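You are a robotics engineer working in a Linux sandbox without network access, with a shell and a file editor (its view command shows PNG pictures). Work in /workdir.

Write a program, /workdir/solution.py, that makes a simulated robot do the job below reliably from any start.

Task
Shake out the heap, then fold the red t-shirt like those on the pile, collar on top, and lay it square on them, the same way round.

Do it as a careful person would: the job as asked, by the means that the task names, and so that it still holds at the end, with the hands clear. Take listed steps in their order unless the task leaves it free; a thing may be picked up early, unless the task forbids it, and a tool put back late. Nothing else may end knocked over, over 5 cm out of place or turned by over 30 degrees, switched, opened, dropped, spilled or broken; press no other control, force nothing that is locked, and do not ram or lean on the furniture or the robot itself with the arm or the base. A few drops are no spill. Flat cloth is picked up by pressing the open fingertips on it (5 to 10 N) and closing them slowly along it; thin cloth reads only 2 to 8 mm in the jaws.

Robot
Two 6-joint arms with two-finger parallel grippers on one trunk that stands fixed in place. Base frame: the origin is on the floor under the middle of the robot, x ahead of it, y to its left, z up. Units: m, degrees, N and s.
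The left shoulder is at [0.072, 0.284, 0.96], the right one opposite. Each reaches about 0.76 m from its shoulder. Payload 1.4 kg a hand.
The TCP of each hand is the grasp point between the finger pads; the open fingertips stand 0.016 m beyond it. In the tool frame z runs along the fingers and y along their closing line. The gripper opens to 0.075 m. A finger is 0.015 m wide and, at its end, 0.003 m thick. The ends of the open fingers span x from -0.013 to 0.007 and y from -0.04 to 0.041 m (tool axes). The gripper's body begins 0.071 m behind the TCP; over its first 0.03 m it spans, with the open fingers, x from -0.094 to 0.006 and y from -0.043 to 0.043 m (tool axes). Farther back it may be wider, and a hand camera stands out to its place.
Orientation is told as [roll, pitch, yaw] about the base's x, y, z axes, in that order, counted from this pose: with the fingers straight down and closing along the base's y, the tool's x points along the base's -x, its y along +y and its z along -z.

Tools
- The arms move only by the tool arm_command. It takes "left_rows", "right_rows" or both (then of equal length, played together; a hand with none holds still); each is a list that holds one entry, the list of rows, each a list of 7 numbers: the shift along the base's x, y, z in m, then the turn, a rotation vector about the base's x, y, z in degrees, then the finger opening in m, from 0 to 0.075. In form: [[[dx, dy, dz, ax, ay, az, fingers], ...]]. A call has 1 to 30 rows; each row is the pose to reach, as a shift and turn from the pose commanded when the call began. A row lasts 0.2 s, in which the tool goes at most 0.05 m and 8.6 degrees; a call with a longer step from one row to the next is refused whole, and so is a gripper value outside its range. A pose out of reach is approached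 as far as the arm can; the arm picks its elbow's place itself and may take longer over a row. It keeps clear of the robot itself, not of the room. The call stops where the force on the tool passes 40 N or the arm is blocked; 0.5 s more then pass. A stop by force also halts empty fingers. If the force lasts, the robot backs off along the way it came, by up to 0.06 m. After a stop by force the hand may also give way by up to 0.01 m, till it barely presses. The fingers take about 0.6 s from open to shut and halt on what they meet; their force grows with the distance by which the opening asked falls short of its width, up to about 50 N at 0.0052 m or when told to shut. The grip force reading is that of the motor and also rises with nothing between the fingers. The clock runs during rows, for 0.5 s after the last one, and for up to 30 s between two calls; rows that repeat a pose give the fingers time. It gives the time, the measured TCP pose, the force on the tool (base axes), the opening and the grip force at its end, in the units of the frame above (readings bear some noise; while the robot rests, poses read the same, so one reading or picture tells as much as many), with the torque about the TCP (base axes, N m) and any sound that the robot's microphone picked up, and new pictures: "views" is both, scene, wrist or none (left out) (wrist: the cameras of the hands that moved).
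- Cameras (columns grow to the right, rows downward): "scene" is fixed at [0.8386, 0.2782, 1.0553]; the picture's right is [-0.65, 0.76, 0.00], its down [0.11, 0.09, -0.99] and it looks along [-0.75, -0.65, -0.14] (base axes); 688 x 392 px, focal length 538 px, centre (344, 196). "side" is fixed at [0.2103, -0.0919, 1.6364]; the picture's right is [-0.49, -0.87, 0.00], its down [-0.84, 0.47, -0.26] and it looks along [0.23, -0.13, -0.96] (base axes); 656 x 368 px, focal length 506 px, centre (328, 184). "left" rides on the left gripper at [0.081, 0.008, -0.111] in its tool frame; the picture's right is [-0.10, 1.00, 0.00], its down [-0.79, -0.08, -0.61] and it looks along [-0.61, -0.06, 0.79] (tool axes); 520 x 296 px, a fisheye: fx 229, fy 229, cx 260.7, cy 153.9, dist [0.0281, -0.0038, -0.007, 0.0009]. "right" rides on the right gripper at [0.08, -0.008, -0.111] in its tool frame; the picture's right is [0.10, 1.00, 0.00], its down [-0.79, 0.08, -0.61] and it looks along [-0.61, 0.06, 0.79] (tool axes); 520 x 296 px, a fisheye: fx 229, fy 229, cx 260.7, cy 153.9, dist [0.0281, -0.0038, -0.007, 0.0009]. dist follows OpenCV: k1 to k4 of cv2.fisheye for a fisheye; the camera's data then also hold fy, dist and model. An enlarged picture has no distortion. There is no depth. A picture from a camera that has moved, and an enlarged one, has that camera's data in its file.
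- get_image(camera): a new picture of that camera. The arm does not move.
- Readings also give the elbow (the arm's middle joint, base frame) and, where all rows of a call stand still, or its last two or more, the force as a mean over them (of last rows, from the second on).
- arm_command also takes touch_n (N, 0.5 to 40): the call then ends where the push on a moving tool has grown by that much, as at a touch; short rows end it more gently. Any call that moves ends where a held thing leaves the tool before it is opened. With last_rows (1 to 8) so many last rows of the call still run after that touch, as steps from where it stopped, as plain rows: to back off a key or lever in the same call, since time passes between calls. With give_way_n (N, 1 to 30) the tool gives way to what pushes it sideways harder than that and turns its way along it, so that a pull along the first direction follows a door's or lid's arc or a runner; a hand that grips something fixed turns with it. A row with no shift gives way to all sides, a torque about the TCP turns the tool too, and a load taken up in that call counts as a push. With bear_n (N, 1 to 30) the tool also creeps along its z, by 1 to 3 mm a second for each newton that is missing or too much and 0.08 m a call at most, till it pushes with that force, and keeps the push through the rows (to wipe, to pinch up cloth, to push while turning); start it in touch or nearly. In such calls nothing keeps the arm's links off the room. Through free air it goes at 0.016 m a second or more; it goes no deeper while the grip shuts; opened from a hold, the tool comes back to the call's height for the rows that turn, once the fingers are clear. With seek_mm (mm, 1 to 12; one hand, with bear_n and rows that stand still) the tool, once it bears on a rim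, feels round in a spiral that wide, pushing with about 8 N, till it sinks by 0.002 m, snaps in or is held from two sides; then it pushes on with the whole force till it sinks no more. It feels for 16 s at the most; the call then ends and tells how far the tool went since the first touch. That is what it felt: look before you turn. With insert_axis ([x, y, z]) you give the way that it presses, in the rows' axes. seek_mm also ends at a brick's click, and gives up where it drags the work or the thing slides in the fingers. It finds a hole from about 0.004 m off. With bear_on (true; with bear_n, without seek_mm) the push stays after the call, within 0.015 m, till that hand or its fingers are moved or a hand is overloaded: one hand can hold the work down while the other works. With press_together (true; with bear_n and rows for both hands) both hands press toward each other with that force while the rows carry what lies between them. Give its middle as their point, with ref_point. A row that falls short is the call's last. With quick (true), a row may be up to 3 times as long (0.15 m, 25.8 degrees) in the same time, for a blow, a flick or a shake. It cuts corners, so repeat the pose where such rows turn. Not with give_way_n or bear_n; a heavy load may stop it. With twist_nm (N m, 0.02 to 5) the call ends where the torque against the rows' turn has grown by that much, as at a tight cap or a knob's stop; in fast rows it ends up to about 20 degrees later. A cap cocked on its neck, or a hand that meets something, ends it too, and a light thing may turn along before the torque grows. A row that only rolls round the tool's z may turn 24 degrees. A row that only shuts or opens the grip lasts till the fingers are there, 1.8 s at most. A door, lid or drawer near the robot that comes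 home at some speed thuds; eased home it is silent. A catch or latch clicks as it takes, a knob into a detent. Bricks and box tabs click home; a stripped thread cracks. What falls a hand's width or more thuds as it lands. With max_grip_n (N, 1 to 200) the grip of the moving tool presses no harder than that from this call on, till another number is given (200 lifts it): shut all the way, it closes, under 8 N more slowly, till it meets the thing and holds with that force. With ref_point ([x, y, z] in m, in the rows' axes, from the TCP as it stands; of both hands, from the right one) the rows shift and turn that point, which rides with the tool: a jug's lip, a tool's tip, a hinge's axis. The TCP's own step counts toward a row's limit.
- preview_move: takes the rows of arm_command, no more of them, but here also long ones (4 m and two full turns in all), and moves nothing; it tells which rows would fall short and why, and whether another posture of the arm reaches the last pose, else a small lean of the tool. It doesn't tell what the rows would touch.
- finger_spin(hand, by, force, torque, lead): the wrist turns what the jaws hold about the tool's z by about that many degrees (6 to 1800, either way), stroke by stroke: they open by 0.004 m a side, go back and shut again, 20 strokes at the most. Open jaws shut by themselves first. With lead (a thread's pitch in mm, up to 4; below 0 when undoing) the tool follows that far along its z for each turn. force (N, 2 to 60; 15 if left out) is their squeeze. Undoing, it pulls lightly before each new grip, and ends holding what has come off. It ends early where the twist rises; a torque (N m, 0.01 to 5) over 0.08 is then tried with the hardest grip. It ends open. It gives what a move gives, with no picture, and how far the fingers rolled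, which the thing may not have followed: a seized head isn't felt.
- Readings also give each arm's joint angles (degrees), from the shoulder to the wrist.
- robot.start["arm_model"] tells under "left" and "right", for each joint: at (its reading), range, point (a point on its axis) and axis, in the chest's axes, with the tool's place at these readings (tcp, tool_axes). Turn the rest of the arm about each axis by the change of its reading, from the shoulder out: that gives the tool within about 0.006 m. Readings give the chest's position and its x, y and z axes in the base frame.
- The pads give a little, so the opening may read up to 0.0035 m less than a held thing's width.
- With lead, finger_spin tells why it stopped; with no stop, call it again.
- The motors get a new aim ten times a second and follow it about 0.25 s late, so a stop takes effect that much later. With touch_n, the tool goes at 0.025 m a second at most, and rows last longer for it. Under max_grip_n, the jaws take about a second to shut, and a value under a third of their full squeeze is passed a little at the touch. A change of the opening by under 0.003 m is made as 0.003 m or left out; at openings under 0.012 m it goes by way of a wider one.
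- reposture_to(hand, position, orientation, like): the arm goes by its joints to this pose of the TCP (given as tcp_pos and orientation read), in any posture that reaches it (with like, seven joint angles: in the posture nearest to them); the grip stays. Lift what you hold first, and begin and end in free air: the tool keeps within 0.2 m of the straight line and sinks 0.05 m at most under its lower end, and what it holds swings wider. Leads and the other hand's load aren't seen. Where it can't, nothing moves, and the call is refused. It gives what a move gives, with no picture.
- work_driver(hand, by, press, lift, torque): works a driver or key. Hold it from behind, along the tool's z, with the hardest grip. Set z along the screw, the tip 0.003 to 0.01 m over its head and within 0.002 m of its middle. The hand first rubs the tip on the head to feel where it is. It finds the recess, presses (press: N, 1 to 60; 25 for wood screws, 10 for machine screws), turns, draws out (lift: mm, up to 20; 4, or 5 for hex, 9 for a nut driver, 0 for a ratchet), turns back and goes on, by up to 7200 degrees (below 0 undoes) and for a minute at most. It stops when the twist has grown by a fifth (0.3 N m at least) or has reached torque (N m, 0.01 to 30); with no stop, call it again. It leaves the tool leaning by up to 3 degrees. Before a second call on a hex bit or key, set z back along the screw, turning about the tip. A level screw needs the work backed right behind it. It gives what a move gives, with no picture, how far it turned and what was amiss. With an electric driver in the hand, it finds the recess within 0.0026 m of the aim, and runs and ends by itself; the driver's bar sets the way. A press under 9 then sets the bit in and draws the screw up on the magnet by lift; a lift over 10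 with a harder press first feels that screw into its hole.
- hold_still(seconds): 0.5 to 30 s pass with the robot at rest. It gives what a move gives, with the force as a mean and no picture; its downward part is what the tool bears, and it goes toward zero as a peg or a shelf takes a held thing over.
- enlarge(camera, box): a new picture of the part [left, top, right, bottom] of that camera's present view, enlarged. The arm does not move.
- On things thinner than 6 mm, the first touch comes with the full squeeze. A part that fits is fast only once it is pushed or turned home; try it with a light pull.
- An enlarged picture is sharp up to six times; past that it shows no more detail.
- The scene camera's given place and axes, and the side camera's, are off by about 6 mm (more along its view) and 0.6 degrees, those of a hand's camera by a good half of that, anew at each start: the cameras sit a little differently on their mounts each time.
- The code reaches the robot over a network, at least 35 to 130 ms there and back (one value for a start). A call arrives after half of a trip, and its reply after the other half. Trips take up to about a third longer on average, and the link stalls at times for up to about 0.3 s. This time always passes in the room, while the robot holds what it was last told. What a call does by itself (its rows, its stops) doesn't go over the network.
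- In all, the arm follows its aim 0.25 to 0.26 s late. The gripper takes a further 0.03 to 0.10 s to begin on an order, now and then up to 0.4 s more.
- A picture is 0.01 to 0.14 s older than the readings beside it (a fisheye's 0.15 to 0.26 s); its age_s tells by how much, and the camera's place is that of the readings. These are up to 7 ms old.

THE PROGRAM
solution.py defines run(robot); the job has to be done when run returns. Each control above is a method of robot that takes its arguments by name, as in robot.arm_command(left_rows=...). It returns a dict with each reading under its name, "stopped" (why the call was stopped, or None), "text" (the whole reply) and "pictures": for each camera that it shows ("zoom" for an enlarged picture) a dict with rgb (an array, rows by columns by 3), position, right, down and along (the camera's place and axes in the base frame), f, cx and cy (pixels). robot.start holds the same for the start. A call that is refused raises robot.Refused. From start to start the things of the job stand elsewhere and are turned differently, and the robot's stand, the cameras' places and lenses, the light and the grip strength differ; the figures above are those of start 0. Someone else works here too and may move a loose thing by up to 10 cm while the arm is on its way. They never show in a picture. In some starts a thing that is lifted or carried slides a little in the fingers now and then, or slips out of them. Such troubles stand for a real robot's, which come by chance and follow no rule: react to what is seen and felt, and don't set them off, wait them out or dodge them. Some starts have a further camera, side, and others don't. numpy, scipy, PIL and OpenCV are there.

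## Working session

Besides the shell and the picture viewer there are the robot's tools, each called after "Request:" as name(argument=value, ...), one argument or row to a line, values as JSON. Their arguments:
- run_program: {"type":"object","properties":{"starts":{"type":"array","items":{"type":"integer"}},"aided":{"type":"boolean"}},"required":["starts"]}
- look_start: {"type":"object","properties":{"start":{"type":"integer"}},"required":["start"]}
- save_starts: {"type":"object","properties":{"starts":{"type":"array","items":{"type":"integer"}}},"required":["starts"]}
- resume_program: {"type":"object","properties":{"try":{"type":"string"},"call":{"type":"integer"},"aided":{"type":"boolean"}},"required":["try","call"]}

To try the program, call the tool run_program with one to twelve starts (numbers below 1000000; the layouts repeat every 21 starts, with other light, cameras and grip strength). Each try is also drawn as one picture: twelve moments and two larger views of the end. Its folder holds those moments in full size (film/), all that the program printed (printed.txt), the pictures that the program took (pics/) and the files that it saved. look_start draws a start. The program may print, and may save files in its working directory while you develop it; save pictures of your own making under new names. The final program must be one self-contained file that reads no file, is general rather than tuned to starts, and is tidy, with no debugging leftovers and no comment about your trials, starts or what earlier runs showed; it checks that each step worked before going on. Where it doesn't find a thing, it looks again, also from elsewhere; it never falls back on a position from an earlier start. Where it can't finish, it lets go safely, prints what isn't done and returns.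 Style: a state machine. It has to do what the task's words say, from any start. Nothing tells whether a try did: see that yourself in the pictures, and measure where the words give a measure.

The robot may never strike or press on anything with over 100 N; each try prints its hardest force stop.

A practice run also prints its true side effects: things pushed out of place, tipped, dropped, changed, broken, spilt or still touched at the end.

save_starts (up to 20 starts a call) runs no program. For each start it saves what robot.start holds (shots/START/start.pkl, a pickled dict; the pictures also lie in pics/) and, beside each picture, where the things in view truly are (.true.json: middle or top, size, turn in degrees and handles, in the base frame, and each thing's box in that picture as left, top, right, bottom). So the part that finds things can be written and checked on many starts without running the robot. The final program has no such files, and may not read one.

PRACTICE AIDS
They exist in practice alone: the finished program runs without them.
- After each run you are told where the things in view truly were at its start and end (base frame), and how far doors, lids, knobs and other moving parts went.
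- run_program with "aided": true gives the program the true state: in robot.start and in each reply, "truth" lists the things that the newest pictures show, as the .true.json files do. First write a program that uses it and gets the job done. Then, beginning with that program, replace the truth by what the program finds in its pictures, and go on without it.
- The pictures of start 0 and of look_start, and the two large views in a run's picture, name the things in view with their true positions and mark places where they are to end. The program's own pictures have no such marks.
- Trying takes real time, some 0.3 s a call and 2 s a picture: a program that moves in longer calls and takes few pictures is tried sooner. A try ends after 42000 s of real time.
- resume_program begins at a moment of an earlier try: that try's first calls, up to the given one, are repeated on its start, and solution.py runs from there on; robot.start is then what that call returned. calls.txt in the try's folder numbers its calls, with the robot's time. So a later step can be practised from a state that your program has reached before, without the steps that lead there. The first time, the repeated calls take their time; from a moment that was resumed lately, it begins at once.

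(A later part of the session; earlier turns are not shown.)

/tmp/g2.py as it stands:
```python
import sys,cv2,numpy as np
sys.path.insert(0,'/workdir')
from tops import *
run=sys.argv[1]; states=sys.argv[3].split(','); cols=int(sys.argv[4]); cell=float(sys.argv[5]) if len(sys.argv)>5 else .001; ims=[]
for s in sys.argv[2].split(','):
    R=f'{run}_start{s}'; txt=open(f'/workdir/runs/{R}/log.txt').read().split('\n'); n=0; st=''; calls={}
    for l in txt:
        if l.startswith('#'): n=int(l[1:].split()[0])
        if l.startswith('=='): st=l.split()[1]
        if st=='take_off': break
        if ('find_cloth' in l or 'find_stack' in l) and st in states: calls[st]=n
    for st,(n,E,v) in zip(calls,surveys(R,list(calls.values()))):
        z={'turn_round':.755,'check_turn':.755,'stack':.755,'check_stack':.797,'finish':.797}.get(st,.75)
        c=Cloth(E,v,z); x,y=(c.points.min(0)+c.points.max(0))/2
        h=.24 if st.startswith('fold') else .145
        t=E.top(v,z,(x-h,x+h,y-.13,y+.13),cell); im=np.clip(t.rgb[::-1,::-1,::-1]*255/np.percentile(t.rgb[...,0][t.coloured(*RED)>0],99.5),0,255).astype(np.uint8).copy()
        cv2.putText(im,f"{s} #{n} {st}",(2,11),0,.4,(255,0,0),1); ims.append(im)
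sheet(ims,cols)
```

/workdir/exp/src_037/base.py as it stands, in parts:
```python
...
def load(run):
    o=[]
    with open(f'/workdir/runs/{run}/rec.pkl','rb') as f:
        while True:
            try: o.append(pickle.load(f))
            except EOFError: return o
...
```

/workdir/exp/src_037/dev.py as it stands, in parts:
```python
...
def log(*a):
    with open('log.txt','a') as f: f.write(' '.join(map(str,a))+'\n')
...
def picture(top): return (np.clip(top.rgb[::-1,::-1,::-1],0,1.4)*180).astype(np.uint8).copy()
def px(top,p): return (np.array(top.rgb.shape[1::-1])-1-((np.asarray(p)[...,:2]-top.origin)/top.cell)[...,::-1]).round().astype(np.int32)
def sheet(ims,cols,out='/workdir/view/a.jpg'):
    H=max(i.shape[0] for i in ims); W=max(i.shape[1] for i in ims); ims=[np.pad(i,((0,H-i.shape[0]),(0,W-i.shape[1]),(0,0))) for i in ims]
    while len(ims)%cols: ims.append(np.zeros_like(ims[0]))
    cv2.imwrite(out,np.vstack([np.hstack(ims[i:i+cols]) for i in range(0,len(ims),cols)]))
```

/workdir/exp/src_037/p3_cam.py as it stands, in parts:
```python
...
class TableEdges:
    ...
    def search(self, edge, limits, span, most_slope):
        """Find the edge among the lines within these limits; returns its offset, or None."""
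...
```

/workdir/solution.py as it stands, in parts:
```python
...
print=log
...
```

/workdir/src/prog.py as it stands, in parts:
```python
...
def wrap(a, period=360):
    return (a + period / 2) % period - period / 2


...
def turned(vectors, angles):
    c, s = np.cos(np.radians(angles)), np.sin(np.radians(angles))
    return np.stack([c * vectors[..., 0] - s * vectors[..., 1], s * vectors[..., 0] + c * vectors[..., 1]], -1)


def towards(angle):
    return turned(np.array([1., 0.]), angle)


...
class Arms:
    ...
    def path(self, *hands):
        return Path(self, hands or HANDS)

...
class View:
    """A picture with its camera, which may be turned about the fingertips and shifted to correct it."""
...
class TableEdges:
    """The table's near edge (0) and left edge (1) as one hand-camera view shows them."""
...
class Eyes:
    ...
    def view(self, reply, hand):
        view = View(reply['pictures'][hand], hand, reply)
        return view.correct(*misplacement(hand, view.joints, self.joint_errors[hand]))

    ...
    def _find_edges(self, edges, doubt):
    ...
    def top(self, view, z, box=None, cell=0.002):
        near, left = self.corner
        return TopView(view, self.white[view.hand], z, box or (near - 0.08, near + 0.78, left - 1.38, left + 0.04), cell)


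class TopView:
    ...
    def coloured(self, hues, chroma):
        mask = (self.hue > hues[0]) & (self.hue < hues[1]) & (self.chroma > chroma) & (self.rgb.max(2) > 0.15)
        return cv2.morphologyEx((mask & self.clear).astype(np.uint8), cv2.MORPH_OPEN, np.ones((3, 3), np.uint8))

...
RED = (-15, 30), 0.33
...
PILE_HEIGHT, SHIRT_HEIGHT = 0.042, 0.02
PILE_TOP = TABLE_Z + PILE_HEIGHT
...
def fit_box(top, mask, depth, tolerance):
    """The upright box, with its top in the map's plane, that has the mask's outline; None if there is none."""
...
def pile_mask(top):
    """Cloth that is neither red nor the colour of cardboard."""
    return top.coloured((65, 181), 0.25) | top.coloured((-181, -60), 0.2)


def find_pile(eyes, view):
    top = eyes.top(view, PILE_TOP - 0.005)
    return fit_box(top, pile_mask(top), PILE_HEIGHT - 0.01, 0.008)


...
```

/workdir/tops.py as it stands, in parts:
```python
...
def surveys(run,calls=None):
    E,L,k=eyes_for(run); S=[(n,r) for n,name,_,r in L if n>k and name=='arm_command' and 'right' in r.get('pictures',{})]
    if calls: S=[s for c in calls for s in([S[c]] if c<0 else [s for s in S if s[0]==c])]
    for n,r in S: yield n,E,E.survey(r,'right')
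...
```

View /workdir/view/a.jpg

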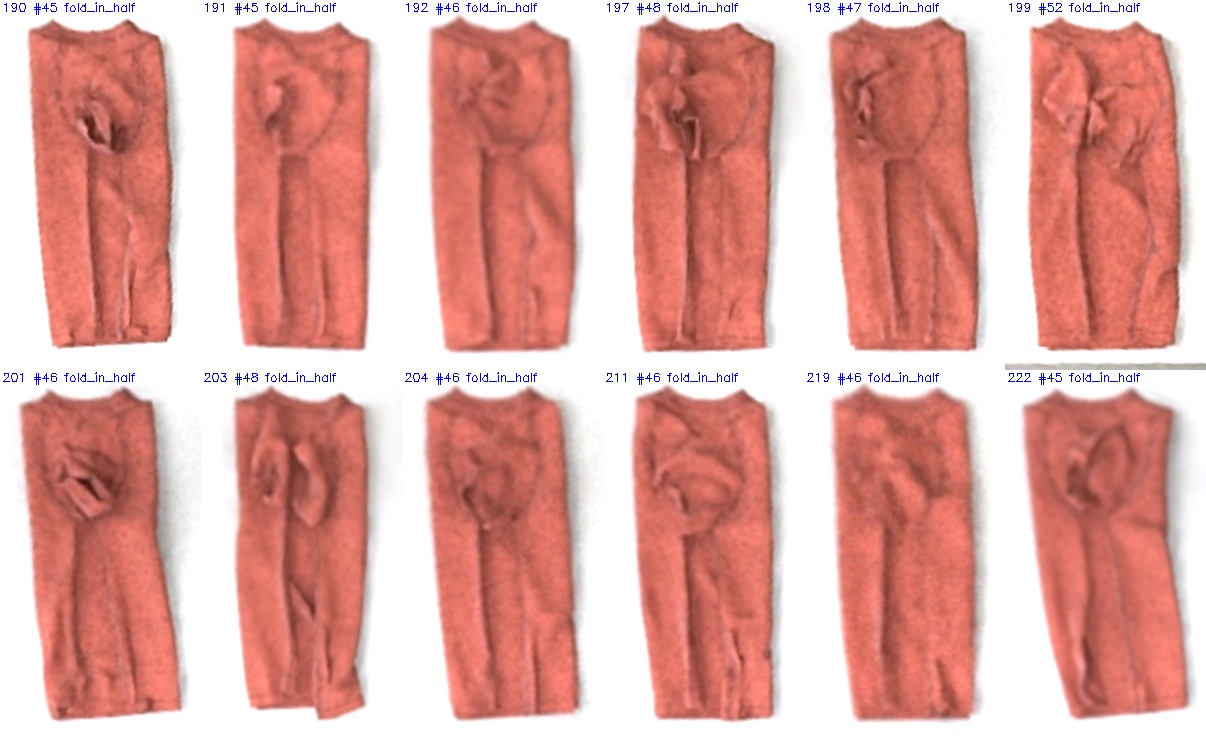

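```bash
cd /workdir; for s in 192 222 197 190; do echo "--- $s"; grep -m1 "find_pile" runs/037_start$s/log.txt| cut -c1-150;  sed -n '/^== check_stack/,/^== return_tray/p' runs/037_start$s/log.txt | grep "find_stack\|> push\|return_pile:" | grep -v None | uniq | head -12 | cut -c1-170; done; python3 /tmp/g5.py 037 192,222,190,191,219 | cut -c1-200; grep -h "^Not done\|^The shirt" runs/037_start*/log.txt | cut -c1-200
```

```text
--- 192
    find_pile . . -> Box([ 0.558 -0.807 27.737] [0.206 0.161])
    find_stack . . -> Box([ 0.427 -0.231 10.265] [0.21  0.195])
  > push . [  0.005   0.081 -90.    180.   ] [ 0.427 -0.231 10.265] [ 0.455 -0.473 15.361]
    find_stack . . -> Box([ 0.481 -0.479 22.188] [0.209 0.195])
  > push . [  0.016   0.081 -90.      0.   ] [ 0.481 -0.479 22.188] [ 0.527 -0.722 20.837]
    find_stack . . -> Box([ 0.571 -0.722 27.089] [0.203 0.198])
  > push . [  0.042   0.081 -90.      0.   ] [ 0.571 -0.722 27.089] [ 0.574 -0.804 24.019]
    find_stack . . -> Box([ 0.614 -0.816 26.305] [0.201 0.208])
return_pile: the pile cannot be pushed to its place
    find_stack . . -> Box([ 0.611 -0.812 26.379] [0.201 0.198])
return_pile: the pile cannot be pushed to its place
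    find_stack . . -> Box([ 0.613 -0.817 26.035] [0.201 0.209])
return_pile: the pile cannot be pushed to its place
--- 222
    find_pile . . -> Box([ 0.437 -0.694 23.44 ] [0.208 0.17 ])
    find_stack . . -> Box([ 0.423 -0.234  4.315] [0.225 0.189])
  > push . [  0.01    0.085 -90.    180.   ] [ 0.423 -0.234  4.315] [ 0.413 -0.526  4.202]
    find_stack . . -> Box([ 0.425 -0.537 86.181] [0.193 0.232])
  > push . [ -0.017   0.085 -90.      0.   ] [ 0.425 -0.537 -3.819] [ 0.432 -0.643  3.605]
    find_stack . . -> Box([ 0.43  -0.661 -0.609] [0.232 0.195])
  > push . [ -0.046   0.085 -90.      0.   ] [ 0.43  -0.661 -0.609] [ 0.429 -0.702 20.929]
    find_stack . . -> Box([ 0.437 -0.744 12.326] [0.232 0.203])
return_pile: the pile cannot be pushed to its place
    find_stack . . -> Box([ 0.438 -0.745 12.635] [0.231 0.203])
return_pile: the pile cannot be pushed to its place
    find_stack . . -> Box([ 0.438 -0.745 13.021] [0.232 0.204])
return_pile: the pile cannot be pushed to its place
--- 197
    find_pile . . -> Box([ 0.401 -0.651 71.171] [0.174 0.204])
    find_stack . . -> Box([ 0.389 -0.246  0.208] [0.262 0.193])
  > push . [ -0.006   0.087 -90.    180.   ] [ 0.389 -0.246  0.208] [ 0.41  -0.529 -1.321]
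return_pile: the pile is not to be seen
--- 190
    find_pile . . -> Box([ 0.461 -0.749 21.537] [0.204 0.165])
    find_stack . . -> Box([ 0.409 -0.226 16.349] [0.221 0.203])
  > push . [  0.01    0.083 -90.    180.   ] [ 0.409 -0.226 16.349] [ 0.451 -0.518  9.145]
    find_stack . . -> Box([ 0.455 -0.529 13.681] [0.219 0.206])
  > push . [  0.024   0.083 -90.      0.   ] [ 0.455 -0.529 13.681] [ 0.449 -0.667 14.562]
    find_stack . . -> Box([ 0.473 -0.685 18.922] [0.214 0.204])
  > push . [  0.031   0.083 -90.      0.   ] [ 0.473 -0.685 18.922] [ 0.468 -0.749 20.938]
    find_stack . . -> Box([ 0.494 -0.77  26.372] [0.215 0.208])
192
  r0.39 lean 24 roll180  #80 cmd -4 meas 6 Fz 4 | #81 cmd 15 meas 9 Fz -2
  r0.40 lean 38 roll0  #84 cmd -7 meas 2 Fz 5 | #85 cmd 9 meas 8 Fz 1
  r0.59 lean 38 roll0  #88 cmd -17 meas 2 Fz 7 | #89 cmd -0 meas 3 Fz 1
222
  r0.41 lean 24 roll180  #79 cmd -1 meas 2 Fz 1 | #80 cmd 11 meas 6 Fz -2
  r0.39 lean 38 roll0  #83 cmd 0 meas 6 Fz 3 | #84 cmd 14 meas 10 Fz -1
  r0.42 lean 38 roll0  #87 cmd 0 meas 11 Fz 7 | #88 cmd 18 meas 22 Fz 2
190
  r0.38 lean 24 roll180  #77 cmd -2 meas 5 Fz 4 | #78 cmd 13 meas 7 Fz -2
  r0.41 lean 38 roll0  #81 cmd -3 meas 7 Fz 5 | #82 cmd 13 meas 14 Fz 0
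  r0.49 lean 38 roll0  #85 cmd -9 meas 8 Fz 9 | #86 cmd 8 meas 10 Fz 2
191
  r0.41 lean 24 roll180  #84 cmd -1 meas 3 Fz 3 | #85 cmd 11 meas 4 Fz -0
  r0.38 lean 38 roll0  #88 cmd 6 meas 7 Fz 2 | #89 cmd -1 meas 6 Fz 5 | #90 cmd 14 meas 9 Fz 0
  r0.46 lean 38 roll0  #93 cmd -3 meas 11 Fz 7 | #94 cmd 14 meas 14 Fz 1
  r0.55 lean 38 roll0  #97 cmd -8 meas 16 Fz 8 | #98 cmd 12 meas 17 Fz 2
219
  r0.38 lean 24 roll180  #80 cmd -2 meas 6 Fz 3 | #81 cmd 14 meas 10 Fz -2
  r0.38 lean 38 roll0  #84 cmd -1 meas 7 Fz 6 | #85 cmd 15 meas 11 Fz 1
  r0.59 lean 38 roll0  #88 cmd -11 meas 7 Fz 4 | #89 cmd 5 meas 11 Fz 0
Not done: the shirt is not folded neatly with its collar in the middle; the shirt does not lie square on the pile
The shirt lies folded on the pile.
Not done: the shirt is not folded neatly with its collar in the middle; the pile is not back in its place
Not done: the shirt is not folded neatly with its collar in the middle; the pile is not back in its place
Not done: the shirt is not folded neatly with its collar in the middle
Not done: the shirt is not folded neatly with its collar in the middle; the shirt does not lie square on the pile
Not done: the shirt is not folded neatly with its collar in the middle
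The shirt lies folded on the pile.
The shirt lies folded on the pile.
Not done: the shirt is not folded neatly with its collar in the middle
```

```bash
cd /workdir; python3 /tmp/g2.py 037 191,198,211,222,192,204,219,201 finish 4 .0009
```

```text
(no output)
```

View /workdir/view/a.jpg

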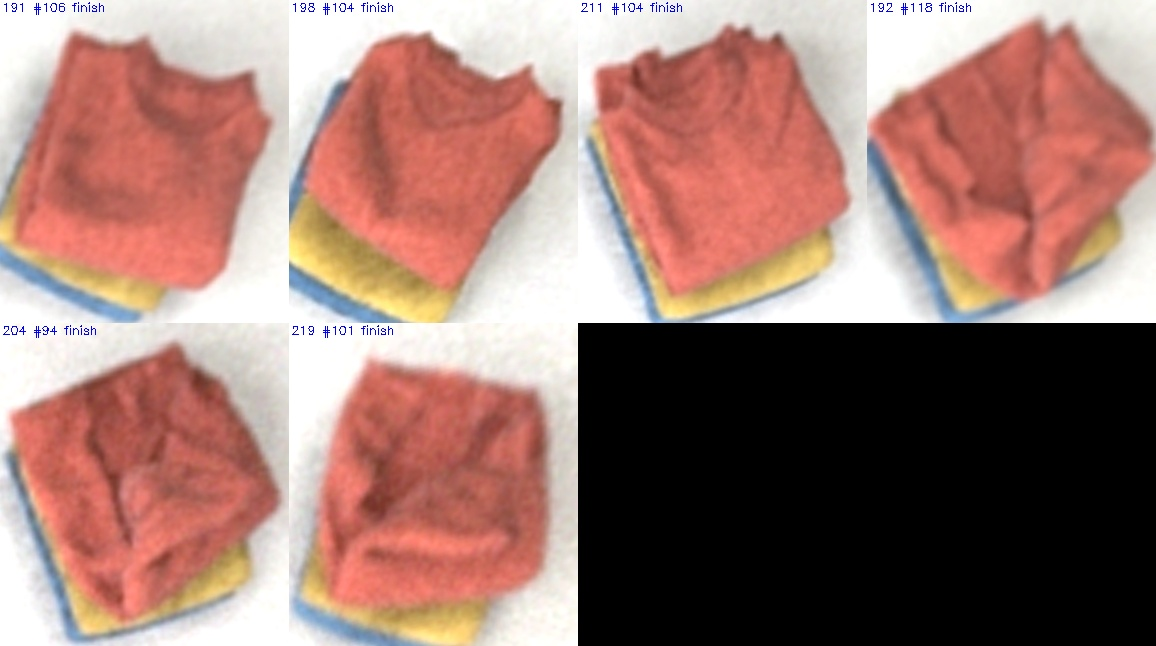

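```bash
cd /workdir; sed -n '/^class View/,$p' src/p3_cam.py; cat tops.py
```

```text
class View:
    """A picture with its camera, which may be turned about the fingertips and shifted to correct it."""

    def __init__(self, picture, hand, reply):
        self.picture, self.rgb, self.hand, self.reply = picture, picture['rgb'], hand, reply
        self.pivot, self.joints = read_pose(reply, hand)[0], np.delete(reply[hand + '_joint angles'], 2)
        self.clear = clear_of_hand(picture, reply[hand + '_gripper_width'])
        self.correct(np.zeros(3))

    def correct(self, turn, shift=0.):
        c, R = self.picture, from_rotvec(turn)
        self.turn, self.shift = turn, shift
        self.position = self.pivot + R @ (c['position'] - self.pivot) + shift
        self.axes = R @ np.array([c['right'], c['down'], c['along']]).T
        return self

    def _distort(self, angle):
        k, a = self.picture['dist'], angle * angle
        return 1 + a * (k[0] + a * (k[1] + a * (k[2] + a * k[3])))

    def project(self, points):
        c = self.picture
        x, y, z = np.moveaxis((np.asarray(points, float) - self.position) @ self.axes, -1, 0)
        if 'dist' in c:
            r = np.hypot(x, y) + 1e-12
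            angle = np.arctan2(r, z)
            scale = angle * self._distort(np.minimum(angle, 1.4)) / r
        else:
            scale = 1 / np.maximum(z, 1e-6)
        return np.stack([c['cx'] + c['f'] * scale * x, c['cy'] + c.get('fy', c['f']) * scale * y], -1)

    def rays(self, pixels):
        c = self.picture
        x = (pixels[..., 0] - c['cx']) / c['f']
        y = (pixels[..., 1] - c['cy']) / c.get('fy', c['f'])
        z = np.ones_like(x)
        if 'dist' in c:
            angle = r = np.hypot(x, y) + 1e-12
            for _ in range(6):
                angle = r / self._distort(angle)
            z = r / np.tan(angle)
        return unit(np.stack([x, y, z], -1)) @ self.axes.T

    def on_plane(self, pixels, z):
        d = self.rays(np.asarray(pixels, float))
        return self.position + d * ((z - self.position[2]) / d[..., 2])[..., None]


def sample(image, pixels, order=1):
    return map_coordinates(image, pixels.reshape(-1, 2).T[::-1], order=order).reshape(pixels.shape[:-1])


def clear_of_hand(picture, opening):
    """Mask of the pixels that neither the gripper nor the lens's rim covers."""
    mask = np.zeros(picture['rgb'].shape[:2], np.uint8)
    if 'dist' not in picture:
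        return mask + 1
    cv2.circle(mask, (260, 154), 250, 1, -1)
    mask[:2] = mask[-2:] = 0
    for s in (-1, 1):
        finger = np.array([(-14, 108), (14, 108), (100, 215), (100, 296), (-14, 296)], float)
        finger[:, 0] = 260 + s * (finger[:, 0] + 760 * opening)
        cv2.fillPoly(mask, [finger.astype(np.int32)], 0)
    mask[212:, 130:395] = 0
    return mask


def table_colour(view):
    """The table top's colour as this camera shows it."""
    pixels = view.project(at_height(np.mgrid[0.42:0.8:0.02, -0.9:0.28:0.02].reshape(2, -1).T, TABLE_Z))
    pixels = pixels[sample(view.clear, pixels, 0) > 0].astype(int)
    colours = view.rgb[pixels[:, 1], pixels[:, 0]].astype(float)
    return np.median(colours[colours[:, 2] >= np.median(colours[:, 2])], 0) if len(colours) > 30 else None


class TableEdges:
    """The table's near edge (0) and left edge (1) as one hand-camera view shows them."""

    INWARD = np.array([[1., 0, 0], [0, -1, 0]])

    def __init__(self, view, white):
        self.view = view
        rgb = cv2.GaussianBlur(view.rgb.astype(np.float32), (0, 0), 0.9) / white
        light = rgb.mean(2)
        likeness = light - 1.5 * (rgb.max(2) - rgb.min(2))
        self.likeness = np.minimum(likeness / np.percentile(likeness[view.clear > 0], 85), 1.2)
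        self.on_table = np.clip((self.likeness - 0.5) / 0.15, 0, 1) * view.clear
        self.rays = [np.zeros((0, 3))] * 2

    def _line(self, edge, offset, span, slope, count):
        """Pixels along an edge and the pixel directions that lead onto the table."""
        along = np.linspace(*span, count)
        across = np.asarray(offset)[..., None] + np.asarray(slope)[..., None] * (along - np.mean(span))
        along = np.broadcast_to(along, across.shape)
        points = at_height(np.stack([along, across] if edge else [across, along], -1), TABLE_Z)
        pixels = self.view.project(points)
        normal = unit(np.gradient(pixels, axis=-2))[..., ::-1] * [1, -1]
        inward = self.view.project(points + 0.003 * self.INWARD[edge]) - pixels
        return pixels, normal * np.sign((normal * inward).sum(-1, keepdims=True))

    def search(self, edge, limits, span, most_slope):
        """Find the edge among the lines within these limits; returns its offset, or None."""
        offset, slope = np.meshgrid(np.arange(*limits, 0.003), np.arange(-most_slope, most_slope, 0.008))
        pixels, inward = self._line(edge, offset, span, slope, 50)
        inner, outer = pixels + 2.5 * inward, pixels - 2.5 * inward
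        step = np.clip(sample(self.likeness, inner) - sample(self.likeness, outer), 0, 0.25)
        weight = sample(self.on_table, inner) * sample(self.on_table, pixels + 10 * inward)
        strength = (step * weight * sample(self.view.clear, outer, 0)).mean(-1)
        best = np.unravel_index(strength.argmax(), strength.shape)
        if strength[best] > 0.035:
            self._trace(edge, *self._line(edge, offset[best], span, slope[best], 100))
            return offset[best]

    def _trace(self, edge, pixels, inward):
        """Keep the rays through the steepest steps close to a line."""
        s = np.arange(-4.5, 4.51, 0.5)
        across = pixels[:, None] + s[:, None] * inward[:, None]
        profile = sample(self.likeness, across)
        step = profile[:, 4:] - profile[:, :-4]
        rows, best = np.arange(len(step)), step.argmax(1).clip(1, step.shape[1] - 2)
        a, b, c = (step[rows, best + i] for i in (-1, 0, 1))
        found = pixels + (s[2:-2][best] + 0.25 * (a - c) / np.minimum(a - 2 * b + c, -1e-6))[:, None] * inward
        good = (b > 0.06) & (b >= a) & (b >= c) & (sample(self.view.clear, across, 0).min(1) > 0)
        self.rays[edge] = self.view.rays(found[good & (sample(self.on_table, across[:, -1]) > 0.5)]) @ self.view.axes

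    def misfit(self, corner):
        """How far, in pixels, the traced edges lie off those through the table's corner.

        From in front of the table, the lower edge of its top may have been traced instead of the upper one.
        """
        def off(edge, z):
            normal = unit(np.cross(at_height(corner, z) - self.view.position, np.cross(self.INWARD[edge], UP)))
            return self.rays[edge] @ self.view.axes.T @ normal * self.view.picture['f']

        upper, lower = off(0, TABLE_Z), off(0, TABLE_Z - TABLE_THICKNESS * (self.view.position[0] < corner[0]))
        return np.r_[np.where(abs(upper) < abs(lower), upper, lower), off(1, TABLE_Z)]


def robust_fit(misfits, priors, start):
    """Least squares that lets go of outliers among the misfits (pixels)."""
    x = np.array(start, float)
    for scale in (4., 0.7):
        def errors(y):
            m = misfits(y)
            return np.r_[0.5 * np.sign(m) * np.sqrt(np.log1p((m / scale) ** 2)), priors(y)]
        x = least_squares(errors, x, max_nfev=30).x
    misfits(x)
    return x


class Eyes:
    """Takes hand-camera pictures and corrects their cameras by the table's edges."""

    def __init__(self, robot):
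        self.robot = robot
        self.joint_errors = {h: np.zeros(6) for h in HANDS}
        self.weights = np.zeros(2 * len(ERROR_PATTERNS))
        self.white, self.corner, self.seen = {}, None, []

    def view(self, reply, hand):
        view = View(reply['pictures'][hand], hand, reply)
        return view.correct(*misplacement(hand, view.joints, self.joint_errors[hand]))

    def calibrate(self, reply):
        """Add this reply's pictures to those that fix the table's near left corner and the joints' errors."""
        for hand in HANDS:
            if hand in reply['pictures']:
                view = self.view(reply, hand)
                white = self.white.get(hand, table_colour(view))
                if white is not None:
                    self.white[hand] = white
                    self.seen.append(TableEdges(view, white))
                    self._find_edges(self.seen[-1], 0.05)
        if self.corner is None:
            return False

        first_own = 2 + len(self.weights)

        def misfits(x):
            self.weights = x[2:first_own]
            self.joint_errors.update(zip(HANDS, self.weights.reshape(2, -1) @ ERROR_PATTERNS))
            for edges, own in zip(self.seen, x[first_own:].reshape(-1, 6)):
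                view = edges.view
                turn, shift = misplacement(view.hand, view.joints, self.joint_errors[view.hand])
                view.correct(turn + 0.5 * own[:3], shift + 0.0025 * own[3:])
            return np.concatenate([edges.misfit(self.corner + x[:2] / 1000) for edges in self.seen])

        x = robust_fit(misfits, lambda x: x[2:], np.r_[0, 0, self.weights, np.zeros(6 * len(self.seen))])
        self.corner = self.corner + x[:2] / 1000
        return True

    def _find_edges(self, edges, doubt):
        y = edges.view.position[1]
        half = 1.6 * (edges.view.position[2] - TABLE_Z)
        span = max(y - half, -0.95), min(y + half, 0.28)
        if self.corner is None:
            near = edges.search(0, (0.12, 0.55), span, 0.16)
            left = near and edges.search(1, (0.15, 0.6), (near + 0.04, near + 0.45), 0.16)
            self.corner = np.array([near, left]) if left else None
        else:
            near, left = self.corner
            doubt_left = doubt * (1 + 2 * abs(left - y))
            edges.search(0, (near - doubt, near + doubt), span, 3 * doubt)
            edges.search(1, (left - doubt_left, left + doubt_left), (near + 0.02, near + min(half, 0.55)), 3 * doubt)

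    def survey(self, reply, hand):
        """A view from afar, set right by the table's edges in it."""
        view = self.view(reply, hand)
        edges, turn, shift = TableEdges(view, self.white[hand]), view.turn, view.shift
        self._find_edges(edges, 0.03)

        def misfits(x):
            view.correct(turn + x[:3], shift + x[3:] / 1000)
            return edges.misfit(self.corner)

        robust_fit(misfits, lambda x: x / [0.8, 0.8, 0.8, 3, 3, 3], np.zeros(6))
        return view

    def enlarged(self, view, points):
        """A sharper picture of these points from the camera that took the view."""
        pixels = view.project(points)
        size = view.rgb.shape[1::-1]
        low = np.clip(pixels.min(0), 0, np.subtract(size, 24))
        high = np.clip(pixels.max(0), low + 24, size)
        picture = self.robot.enlarge(camera=view.hand, box=[int(v) for v in (*low, *high)])['pictures']['zoom']
        return View(picture, view.hand, view.reply).correct(view.turn, view.shift)

    def top(self, view, z, box=None, cell=0.002):
        near, left = self.corner
        return TopView(view, self.white[view.hand], z, box or (near - 0.08, near + 0.78, left - 1.38, left + 0.04), cell)


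class TopView:
    """A picture redrawn as a map of the plane at height z: rows run along x, columns along y."""

    def __init__(self, view, white, z, box, cell):
        self.view, self.z, self.cell, self.origin = view, z, cell, np.array([box[0], box[2]])
        self.points = np.moveaxis(np.mgrid[box[0]:box[1]:cell, box[2]:box[3]:cell], 0, -1)
        pixels = view.project(at_height(self.points, z)).astype(np.float32)
        self.rgb = (cv2.remap(view.rgb, pixels, None, cv2.INTER_CUBIC) + 3.) / (white + 3)
        self.clear = cv2.remap(view.clear, pixels, None, cv2.INTER_NEAREST) > 0
        r, g, b = np.moveaxis(np.log(cv2.GaussianBlur(self.rgb, (0, 0), 1.)), -1, 0)
        self.hue, self.chroma = np.degrees(np.arctan2(g - b, r - g)), np.hypot(g - b, r - g)

    def coloured(self, hues, chroma):
        mask = (self.hue > hues[0]) & (self.hue < hues[1]) & (self.chroma > chroma) & (self.rgb.max(2) > 0.15)
        return cv2.morphologyEx((mask & self.clear).astype(np.uint8), cv2.MORPH_OPEN, np.ones((3, 3), np.uint8))

    def outline(self, mask):
        """The outline of the largest patch, as points on the table, and its area."""
        contours = cv2.findContours(mask, cv2.RETR_EXTERNAL, cv2.CHAIN_APPROX_NONE)[0]
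        if not contours:
            return np.zeros((0, 2)), 0.
        contour = max(contours, key=cv2.contourArea)
        return self.origin + contour[:, 0, ::-1] * self.cell, cv2.contourArea(contour) * self.cell ** 2

    def in_sight(self, points):
        """Which of the points lie well within what the camera sees."""
        return self.value(cv2.erode(self.clear.astype(np.uint8), np.ones((5, 5))), points, 0) > 0

    def value(self, image, points, order=1):
        return sample(image, ((points - self.origin) / self.cell)[..., ::-1], order)
"""tops.py RUN[:calls] ... [-w half] : top views of the surveys around the red cloth -> view/a.jpg"""
import sys,os; sys.path.insert(0,'/workdir/src')
from dev import *
from prog import *
def eyes_for(run):
    E=Eyes(None); L=load(run)
    if L[0][3]['t']>1: B=load(os.environ.get('BASE','031')+run[3:]); E.calibrate(B[0][3]); E.calibrate(B[1][3]); return E,L,0
    E.calibrate(L[0][3]); k=0
    for n,_,kw,r in L[1:]:
        if not r.get('pictures'): continue
        ok=E.corner is not None; E.calibrate(r); k=n
        if ok: break
    return E,L,k
def surveys(run,calls=None):
    E,L,k=eyes_for(run); S=[(n,r) for n,name,_,r in L if n>k and name=='arm_command' and 'right' in r.get('pictures',{})]
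    if calls: S=[s for c in calls for s in([S[c]] if c<0 else [s for s in S if s[0]==c])]
    for n,r in S: yield n,E,E.survey(r,'right')
if __name__=='__main__':
    a=sys.argv[1:]; o=dict(w=.3,c=6,z=CLOTH_Z,p=.0025)
    while a[0].startswith('-'): o[a[0][1]]=float(a[1]); a=a[2:]
    ims=[]
    for spec in a:
        run,*c=spec.split(':')
        for n,E,v in surveys(run,c and [int(x) for x in c[0].split(',')]):
            cl=find_cloth(E,v); x,y=(cl.points.min(0)+cl.points.max(0))/2 if cl else (.5,0); w=o['w']
            im=picture(E.top(v,o['z'],(x-w,x+w,y-w,y+w),o['p'])); cv2.putText(im,f"{run.replace('_start',':')} #{n} {x:.2f},{y:.2f}",(2,11),0,.38,(255,0,0),1); ims.append(im)
    if os.path.exists('view/a.jpg'): os.remove('view/a.jpg')
    sheet(ims,int(o['c']))
```

```bash
cd /workdir; cat > /tmp/p37.py <<'E'
import glob,re,collections,numpy as np
D=collections.defaultdict(list)
for f in sorted(glob.glob('/workdir/runs/03[0-7]_start*/log.txt')):
    t=open(f).read(); m=re.search(r'find_pile \. \. -> Box\(\[([^\]]*)\] \[([^\]]*)\]',t); s=int(re.search(r'start(\d+)',f)[1])
    if m: D[s%21].append((s,[float(x) for x in m[1].split()]))
for k in sorted(D): print(k,'  '.join('%d:(%.3f %.3f %.0f)'%(s,*p[:2],(p[2]+45)%90-45) for s,p in D[k]))
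E
python3 /tmp/p37.py; cat layouts.py | head -20; sed -n 1,22p src/p3_cam.py
```

```text
0 105:(0.458 -0.656 3)  126:(0.459 -0.658 3)  168:(0.464 -0.663 3)
1 106:(0.463 -0.749 22)  106:(0.462 -0.747 21)  106:(0.462 -0.748 21)  127:(0.460 -0.749 22)  190:(0.461 -0.749 22)  211:(0.461 -0.753 21)
2 86:(0.559 -0.837 -32)  170:(0.547 -0.834 -31)  191:(0.544 -0.832 -30)
3 108:(0.562 -0.806 27)  192:(0.558 -0.807 28)
4 109:(0.547 -0.795 21)  130:(0.553 -0.807 21)  172:(0.549 -0.798 21)
5 110:(0.505 -0.777 29)
7 133:(0.454 -0.756 -11)  175:(0.456 -0.762 -11)
8 134:(0.400 -0.652 -19)  176:(0.397 -0.647 -19)  197:(0.401 -0.651 -19)
9 93:(0.616 -0.713 -23)  135:(0.620 -0.711 -23)  177:(0.613 -0.703 -23)  198:(0.617 -0.709 -24)  219:(0.628 -0.717 -24)
10 94:(0.552 -0.806 -6)  115:(0.551 -0.803 -6)  136:(0.542 -0.801 -6)  178:(0.550 -0.801 -6)  199:(0.537 -0.803 -6)
11 179:(0.671 -0.716 5)
12 138:(0.432 -0.693 23)  201:(0.434 -0.685 23)  222:(0.437 -0.694 23)
13 139:(0.568 -0.635 21)  181:(0.572 -0.639 22)
14 119:(0.451 -0.724 -15)  182:(0.446 -0.721 -15)  203:(0.449 -0.725 -15)
15 99:(0.529 -0.740 20)  204:(0.531 -0.739 20)
16 121:(0.583 -0.817 31)  184:(0.589 -0.815 31)
17 101:(0.414 -0.735 -7)  143:(0.415 -0.732 -7)
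19 103:(0.523 -0.753 13)
20 104:(0.599 -0.738 -11)  125:(0.605 -0.745 -11)  146:(0.609 -0.741 -11)
import sys,json,glob; sys.path.insert(0,'/workdir/src')
from dev import *
from prog import *
def layout(n):
    T={}
    for f in glob.glob(f'/workdir/shots/{n}/**/*.true.json',recursive=True):
        d=json.load(open(f)); d=d if isinstance(d,list) else d.get('things',d.get('truth',[]))
        for t in d: T[t['name']]=t
    for run in sorted(glob.glob(f'/workdir/runs/008_start{n}')):
        for _,_,_,r in load(run.split('/')[-1]):
            for t in r.get('truth',[]): T.setdefault(t['name'],t)
    for run in glob.glob(f'/workdir/runs/006_start{n}/log.pkl'):
        try:
            for x in pickle.load(open(run,'rb')):
                for r in (x if isinstance(x,(list,tuple)) else [x]):
                    if isinstance(r,dict):
                        for t in r.get('truth',[]): T.setdefault(t['name'],t)
        except Exception as e: pass
    return T
if __name__=='__main__':


# ----------------------------------------------------------------- cameras

# Typical patterns of the joints' errors (degrees): they turn a hand much and shift it little.
ERROR_PATTERNS = np.vstack([[[-0.46, 1.43, -1.5, 2.4, 0.1, 0], [0.4, 0.1, 0, 0, 1.2, 0], [0, 0, 0, 0, 0, 2.3]], 0.4 * np.eye(6)])


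class View:
    """A picture with its camera, which may be turned about the fingertips and shifted to correct it."""

    def __init__(self, picture, hand, reply):
        self.picture, self.rgb, self.hand, self.reply = picture, picture['rgb'], hand, reply
        self.pivot, self.joints = read_pose(reply, hand)[0], np.delete(reply[hand + '_joint angles'], 2)
        self.clear = clear_of_hand(picture, reply[hand + '_gripper_width'])
        self.correct(np.zeros(3))

    def correct(self, turn, shift=0.):
        c, R = self.picture, from_rotvec(turn)
        self.turn, self.shift = turn, shift
        self.position = self.pivot + R @ (c['position'] - self.pivot) + shift
        self.axes = R @ np.array([c['right'], c['down'], c['along']]).T
```

```bash
cd /workdir; grep -h "truth folded yello" runs/034_start138/log.txt | uniq -c | head; grep -n "find_pile" runs/034_start138/log.txt | head -3; for r in 031_start106 034_start139 031_start121 034_start135 034_start136 031_start108; do echo $r; grep -h "truth folded yello" runs/$r/log.txt | uniq | head -2; grep -m1 find_pile runs/$r/log.txt; done; python3 - <<'E'
import sys; sys.path.insert(0,'/workdir')
from tops import *
ims=[]
for R in ('037_start222','037_start201'):
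    t=open(f'/workdir/runs/{R}/log.txt').read(); n=int(re.search(r'== fetch_pile call (\d+)',t)[1])+1
    (n,E,v),=surveys(R,[n]); top=E.top(v,PILE_TOP,(.15,.95,-1.15,-.2),.002); im=picture(top); cv2.circle(im,tuple(px(top,[.437,-.66])),3,(0,0,255),-1); ims.append(im); print(E.corner,v.turn)
    (n,E,v),=surveys(R,[int(re.search(r'== inspect_shirt call (\d+)',t)[1])+1]); top=E.top(v,PILE_TOP,(.15,.95,-1.15,-.2),.002); im=picture(top); cv2.circle(im,tuple(px(top,[.437,-.66])),3,(0,0,255),-1); ims.append(im)
sheet(ims,2)
E
```

```text
      2      truth folded yellow [0.437, -0.66, 0.771] -68.0 0
      1      truth folded yellow [0.439, -0.217, 0.771] -92.0 0
143:    find_pile . . -> Box([ 0.432 -0.693 23.031] [0.209 0.172])
153:    find_pile . . -> Box([ 0.445 -0.418 44.364] [0.209 0.176])
161:    find_pile . . -> Box([ 0.43  -0.223 -1.084] [0.207 0.175])
031_start106
     truth folded yellow [0.466, -0.735, 0.771] -70.0 0
     truth folded yellow [0.427, -0.218, 0.771] -91.0 0
    find_pile . . -> Box([ 0.463 -0.749 21.65 ] [0.205 0.164])
034_start139
     truth folded yellow [0.571, -0.627, 0.771] -69.0 0
     truth folded yellow [0.451, -0.215, 0.771] -84.0 0
    find_pile . . -> Box([ 0.568 -0.635 21.374] [0.197 0.167])
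031_start121
     truth folded yellow [0.582, -0.791, 0.771] -60.0 0
     truth folded yellow [0.428, -0.224, 0.771] -91.0 0
    find_pile . . -> Box([ 0.583 -0.817 30.509] [0.205 0.16 ])
034_start135
     truth folded yellow [0.624, -0.702, 0.771] -114.0 0
     truth folded yellow [0.439, -0.226, 0.771] -88.0 0
    find_pile . . -> Box([ 0.62  -0.711 67.274] [0.176 0.211])
034_start136
     truth folded yellow [0.553, -0.8, 0.771] -97.0 0
     truth folded yellow [0.441, -0.234, 0.771] -88.0 0
    find_pile . . -> Box([ 0.542 -0.801 84.408] [0.165 0.206])
031_start108
     truth folded yellow [0.558, -0.794, 0.771] -63.0 0
     truth folded yellow [0.423, -0.227, 0.771] -88.0 0
    find_pile . . -> Box([ 0.562 -0.806 27.415] [0.207 0.162])
[0.199 0.394] [-0.516  4.654 -1.251]
[0.199 0.401] [-0.557  4.874 -1.223]
```

View /workdir/view/a.jpg

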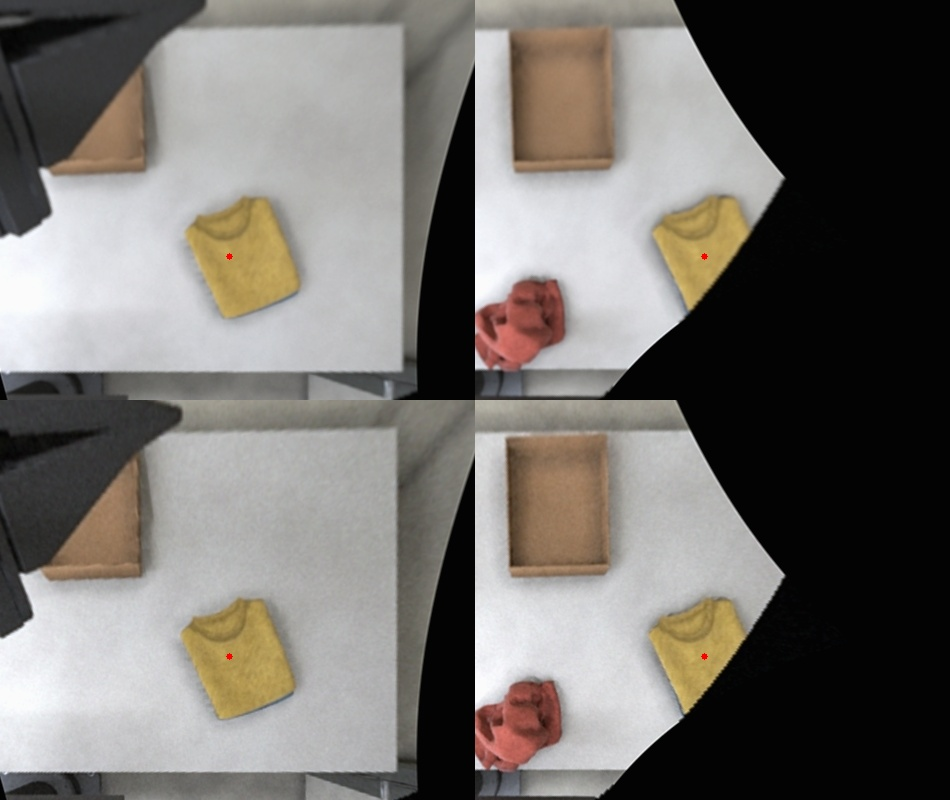

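```bash
cd /workdir; python3 - <<'E'
import sys; sys.path.insert(0,'/workdir')
from tops import *
R='034_start138'; L=load(R)
seen=set()
for n,name,kw,r in L:
    for t in r.get('truth',[]):
        if 'yellow' in t['name'] and kw.get('views') and str(t.get('centre')) not in seen: seen.add(str(t.get('centre'))); print(n,t)
t=open(f'/workdir/runs/{R}/log.txt').read(); n=int(re.search(r'== fetch_pile call (\d+)',t)[1])+1
(n,E,v),=surveys(R,[n]); print(n,E.corner,E.joint_errors['right'],v.turn,v.shift,v.position)
raw=E.view(L[n][3],'right'); print('before survey',raw.turn,raw.shift,find_pile(E,raw).place,'after',find_pile(E,v).place)
ed=TableEdges(v,E.white['right']); E._find_edges(ed,.03); print([len(x) for x in ed.rays])
for R,c in (('037_start222',None),('037_start201',None),('037_start190',0),('037_start197',0)):
    L=load(R); t=open(f'/workdir/runs/{R}/log.txt').read(); n=int(re.search(r'== fetch_pile call (\d+)',t)[1])+1
    (n,E,v),=surveys(R,[n]); raw=E.view(L[n][3],'right'); ed=TableEdges(v,E.white['right']); E._find_edges(ed,.03)
    print(R,E.corner,E.joint_errors['right'].round(1),'raw',find_pile(E,raw).place,'survey',find_pile(E,v).place,[len(x) for x in ed.rays],list(L[0][3]['pictures']))
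    for cam in('side','scene'):
        if cam in L[0][3]['pictures']:
            V=View(L[0][3]['pictures'][cam],'right',L[0][3]); P=find_pile(E,V); print('   ',cam,P and P.place)
E
```

```text
8 {'name': 'folded yellow t-shirt', 'centre': [0.437, -0.66, 0.771], 'size': [0.189, 0.229, 0.021], 'yaw': -68.0, 'tilt': 0, 'foot_top_z': [0.761, 0.782]}
68 {'name': 'folded yellow t-shirt', 'centre': [0.439, -0.217, 0.771], 'size': [0.189, 0.229, 0.021], 'yaw': -92.0, 'tilt': 0, 'foot_top_z': [0.761, 0.782]}
58 [0.194 0.399] [-0.542  3.038 -2.989  4.395  1.962 -1.222] [-0.181  4.639 -1.384] [ 0.001 -0.009 -0.016] [ 0.288 -0.522  1.43 ]
before survey [-0.208  5.212 -1.594] [-0.    -0.009 -0.015] [ 0.425 -0.693 23.267] after [ 0.432 -0.693 23.031]
[62, 0]
037_start222 [0.199 0.394] [-0.8  3.  -2.9  4.3  1.6 -1.9] raw [ 0.428 -0.694 23.511] survey [ 0.437 -0.694 23.44 ] [61, 0] ['scene', 'right', 'left', 'side']
    side None
    scene None
037_start201 [0.199 0.401] [-0.8  2.8 -2.6  4.3  2.  -1.8] raw [ 0.425 -0.685 23.217] survey [ 0.434 -0.685 23.498] [62, 0] ['scene', 'right', 'left', 'side']
    side None
    scene [ 0.707  0.378 89.825]
037_start190 [0.249 0.348] [-0.4  0.8 -0.9  1.4 -0.6  3.9] raw [ 0.457 -0.749 21.546] survey [ 0.461 -0.749 21.537] [61, 0] ['scene', 'right', 'left', 'side']
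    side None
    scene None
037_start197 [0.202 0.348] [ 0.4 -1.7  1.6 -2.6 -0.4 -2.2] raw [ 0.402 -0.651 71.215] survey [ 0.401 -0.651 71.171] [47, 0] ['scene', 'right', 'left', 'side']
    side None
    scene None
```

```bash
cd /workdir; cat > /tmp/p38.py <<'E'
import sys; sys.path.insert(0,'/workdir')
from tops import *
import prog
def fs(E,v,h):
    top=E.top(v,PILE_TOP+h); return fit_box(top,pile_mask(top)|top.coloured(*RED),PILE_HEIGHT+h-.005,.014)
for spec in sys.argv[1].split(','):
    R=spec.replace(':','_start'); txt=open(f'/workdir/runs/{R}/log.txt').read().split('\n'); n=0; todo=[]; plan=None
    for l in txt:
        if l.startswith('#'): n=int(l[1:].split()[0])
        if '> push' in l: a=[float(x) for x in re.findall(r'-?\d+\.?\d*(?:e[-+]\d+)?',l)]; plan=np.array(a[-3:]); d=towards(plan[2]+a[2])
        if 'find_stack' in l and plan is not None and 'Box' in l: todo.append((n,plan,d)); plan=None
    o=[]
    for (c,plan,d),(n,E,v) in zip(todo,surveys(R,[t[0] for t in todo])):
        s='y%.2f'%plan[1]
        for h in(.01,.03):
            P=fs(E,v,h); s+=' None' if not P else ' (%+.0f %+.0f %+.0f)'%(1000*(P.origin-plan[:2])@d,1000*(P.origin-plan[:2])@turned(d,90),wrap(P.angle-plan[2],90))
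        o.append(s)
    print(spec,' | '.join(o))
E
python3 /tmp/p38.py 037:191,037:198,037:211,037:222,037:192,037:204,037:219,037:201,037:203,036:168,036:172,036:175,036:176,036:179,036:181
```

```text
037:191 y-0.42 (+13 +23 +10) (+13 +21 +10) | y-0.64 (+12 +16 +6) (+10 +12 +6) | y-0.79 (+17 +10 +6) (+13 +5 +6) | y-0.83 (+11 +9 +9) (+3 +11 +10)
037:198 y-0.48 (-5 -27 -4) (-6 -29 -4) | y-0.67 (-11 -32 -3) (-12 -37 -2) | y-0.68 (+8 -10 -4) (+6 -14 -4) | y-0.71 (+13 -32 -4) (+5 -29 -4)
037:211 y-0.36 (+8 -40 -4) (+8 -42 -4) | y-0.65 (+19 -1 -3) (+15 -5 -3) | y-0.75 (+30 +4 -3) (+23 +1 -3)
037:222 y-0.53 (+11 +11 -8) (+9 +9 -7) | y-0.64 (+18 -3 -4) (+13 -7 -4) | y-0.70 (+42 -7 -9) (+36 -10 -8)
037:192 y-0.47 (+12 +23 +7) (+10 +20 +7) | y-0.72 (+16 +41 +6) (+12 +36 +7) | y-0.80 (+27 +31 +2) (+15 +27 +2)
037:204 y-0.42 (+10 +6 +4) (+8 +3 +4) | y-0.65 (+18 +35 +5) (+13 +31 +4) | y-0.74 (+25 +16 -2) (+21 +14 +2)
037:219 y-0.51 (+6 -20 +6) (+5 -24 +6) | y-0.73 (+20 +15 +4) (+15 +13 +4) | y-0.73 (+29 +9 +9) (+20 +11 +9)
037:201 y-0.46 (+17 +24 +7) (+16 +22 +7) | y-0.68 (+14 +36 -4) (+10 +32 -4)
037:203 y-0.45 (+13 -26 +2) (+13 -30 +2) | y-0.61 (+10 +4 +4) (+8 -1 +4) | y-0.72 (+28 -0 +2) (+24 -5 +2)
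036:168 y-0.46 (-3 +8 +5) (-4 +5 +5) | y-0.58 (+11 +7 +4) (+8 +3 +4) | y-0.66 (+11 +11 +2) (+7 +7 +2)
036:172 y-0.42 (-2 -1 +1) (-4 -4 +1) | y-0.67 (+13 +31 +4) (+9 +26 +4) | y-0.80 (+11 +24 +1) (+4 +19 +0)
036:175 y-0.48 (-7 -6 -3) (-7 -10 -4) | y-0.67 (+1 -3 +2) (-2 -8 +2) | y-0.76 (+3 +7 +3) (-0 +1 +3)
036:176 
036:179 y-0.47 (-122 +2 +3) (-125 -0 +3) | y-0.47 (+17 +3 +2) (+8 -1 +4) | y-0.69 (+9 -4 +4) (+4 -9 +3) | y-0.71 (-18 +22 +15) (-25 +26 +14) | y-0.72 (+12 -12 -10) (-1 -7 +6)
036:181 y-0.44 (-2 -7 -4) (-3 -11 -4) | y-0.55 (+12 -5 +0) (+8 -9 +0) | y-0.64 (+15 +1 -1) (+10 -3 -2)
```

```bash
cd /workdir; for s in 190 191 192 197 198 199 201 203 204 211 219 222; do echo "$s $(grep 'widths' runs/037_start$s/log.txt | sed 's/    widths//; s/0\././g; s/,//g' | tr '\n' ' ') $(grep fold_side runs/037_start$s/log.txt | sed 's/.*Frame(\[[^]]*\])//; s/array//g; s/0\././g' | grep -o "^ [a-z]* {[^)]*)" | sed "s/{'[a-z]*': //" | tr '\n' ' ')"; done
```

```text
190  1 [.08 .082 .083 .083 .082 .082]  -1 [.083 .085 .091 .094 .094 .094]   left ([.315, .211])  right ([.309, .226]) 
191  1 [.08 .084 .086 .087 .087 .087]  -1 [.084 .086 .086 .088 .085 .087]   left ([.327, .214])  right ([.303, .221]) 
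192  1 [.087 .09 .091 .091 .089 .089]  -1 [.086 .09 .092 .092 .093 .094]   left ([.33 , .174])  right ([.317, .227]) 
197  1 [.084 .086 .087 .087 .085 .082]  -1 [.084 .089 .089 .091 .094 .096]   left ([.325, .171])  right ([.312, .225]) 
198  1 [.085 .091 .092 .092 .092 .094]  -1 [.085 .088 .088 .084 .083 .083]   left ([.334, .17 ])  right ([.314, .23 ]) 
199  1 [.091 .094 .096 .094 .091 .089]  -1 [.095 .098 .1 .1 .098 .097]   left ([.304, .169])  right ([.307, .214]) 
201  1 [.089 .09 .091 .089 .088 .089]  -1 [.087 .086 .081 .076 .082 .083]   left ([.325, .183])  right ([.312, .228]) 
203  1 [.074 .081 .084 .085 .087 .09]  -1 [.08 .079 .082 .083 .082 .081]   left ([.315, .172])  right ([.325, .189]) 
204  1 [.084 .088 .089 .09 .09 .09]  -1 [.085 .085 .087 .088 .089 .089]   left ([.322, .196])  right ([.317, .226]) 
211  1 [.076 .085 .088 .091 .092 .094]  -1 [.082 .083 .084 .085 .084 .085]   left ([.327, .216])  right ([.313, .23 ]) 
219  1 [.08 .085 .087 .087 .087 .087]  -1 [.086 .088 .089 .09 .089 .088]   left ([.32 , .192])  right ([.319, .233]) 
222  1 [.085 .091 .094 .095 .095 .095]  -1 [.082 .082 .08 .078 .084 .098]   left ([.323, .211])  right ([.316, .225]) 
```

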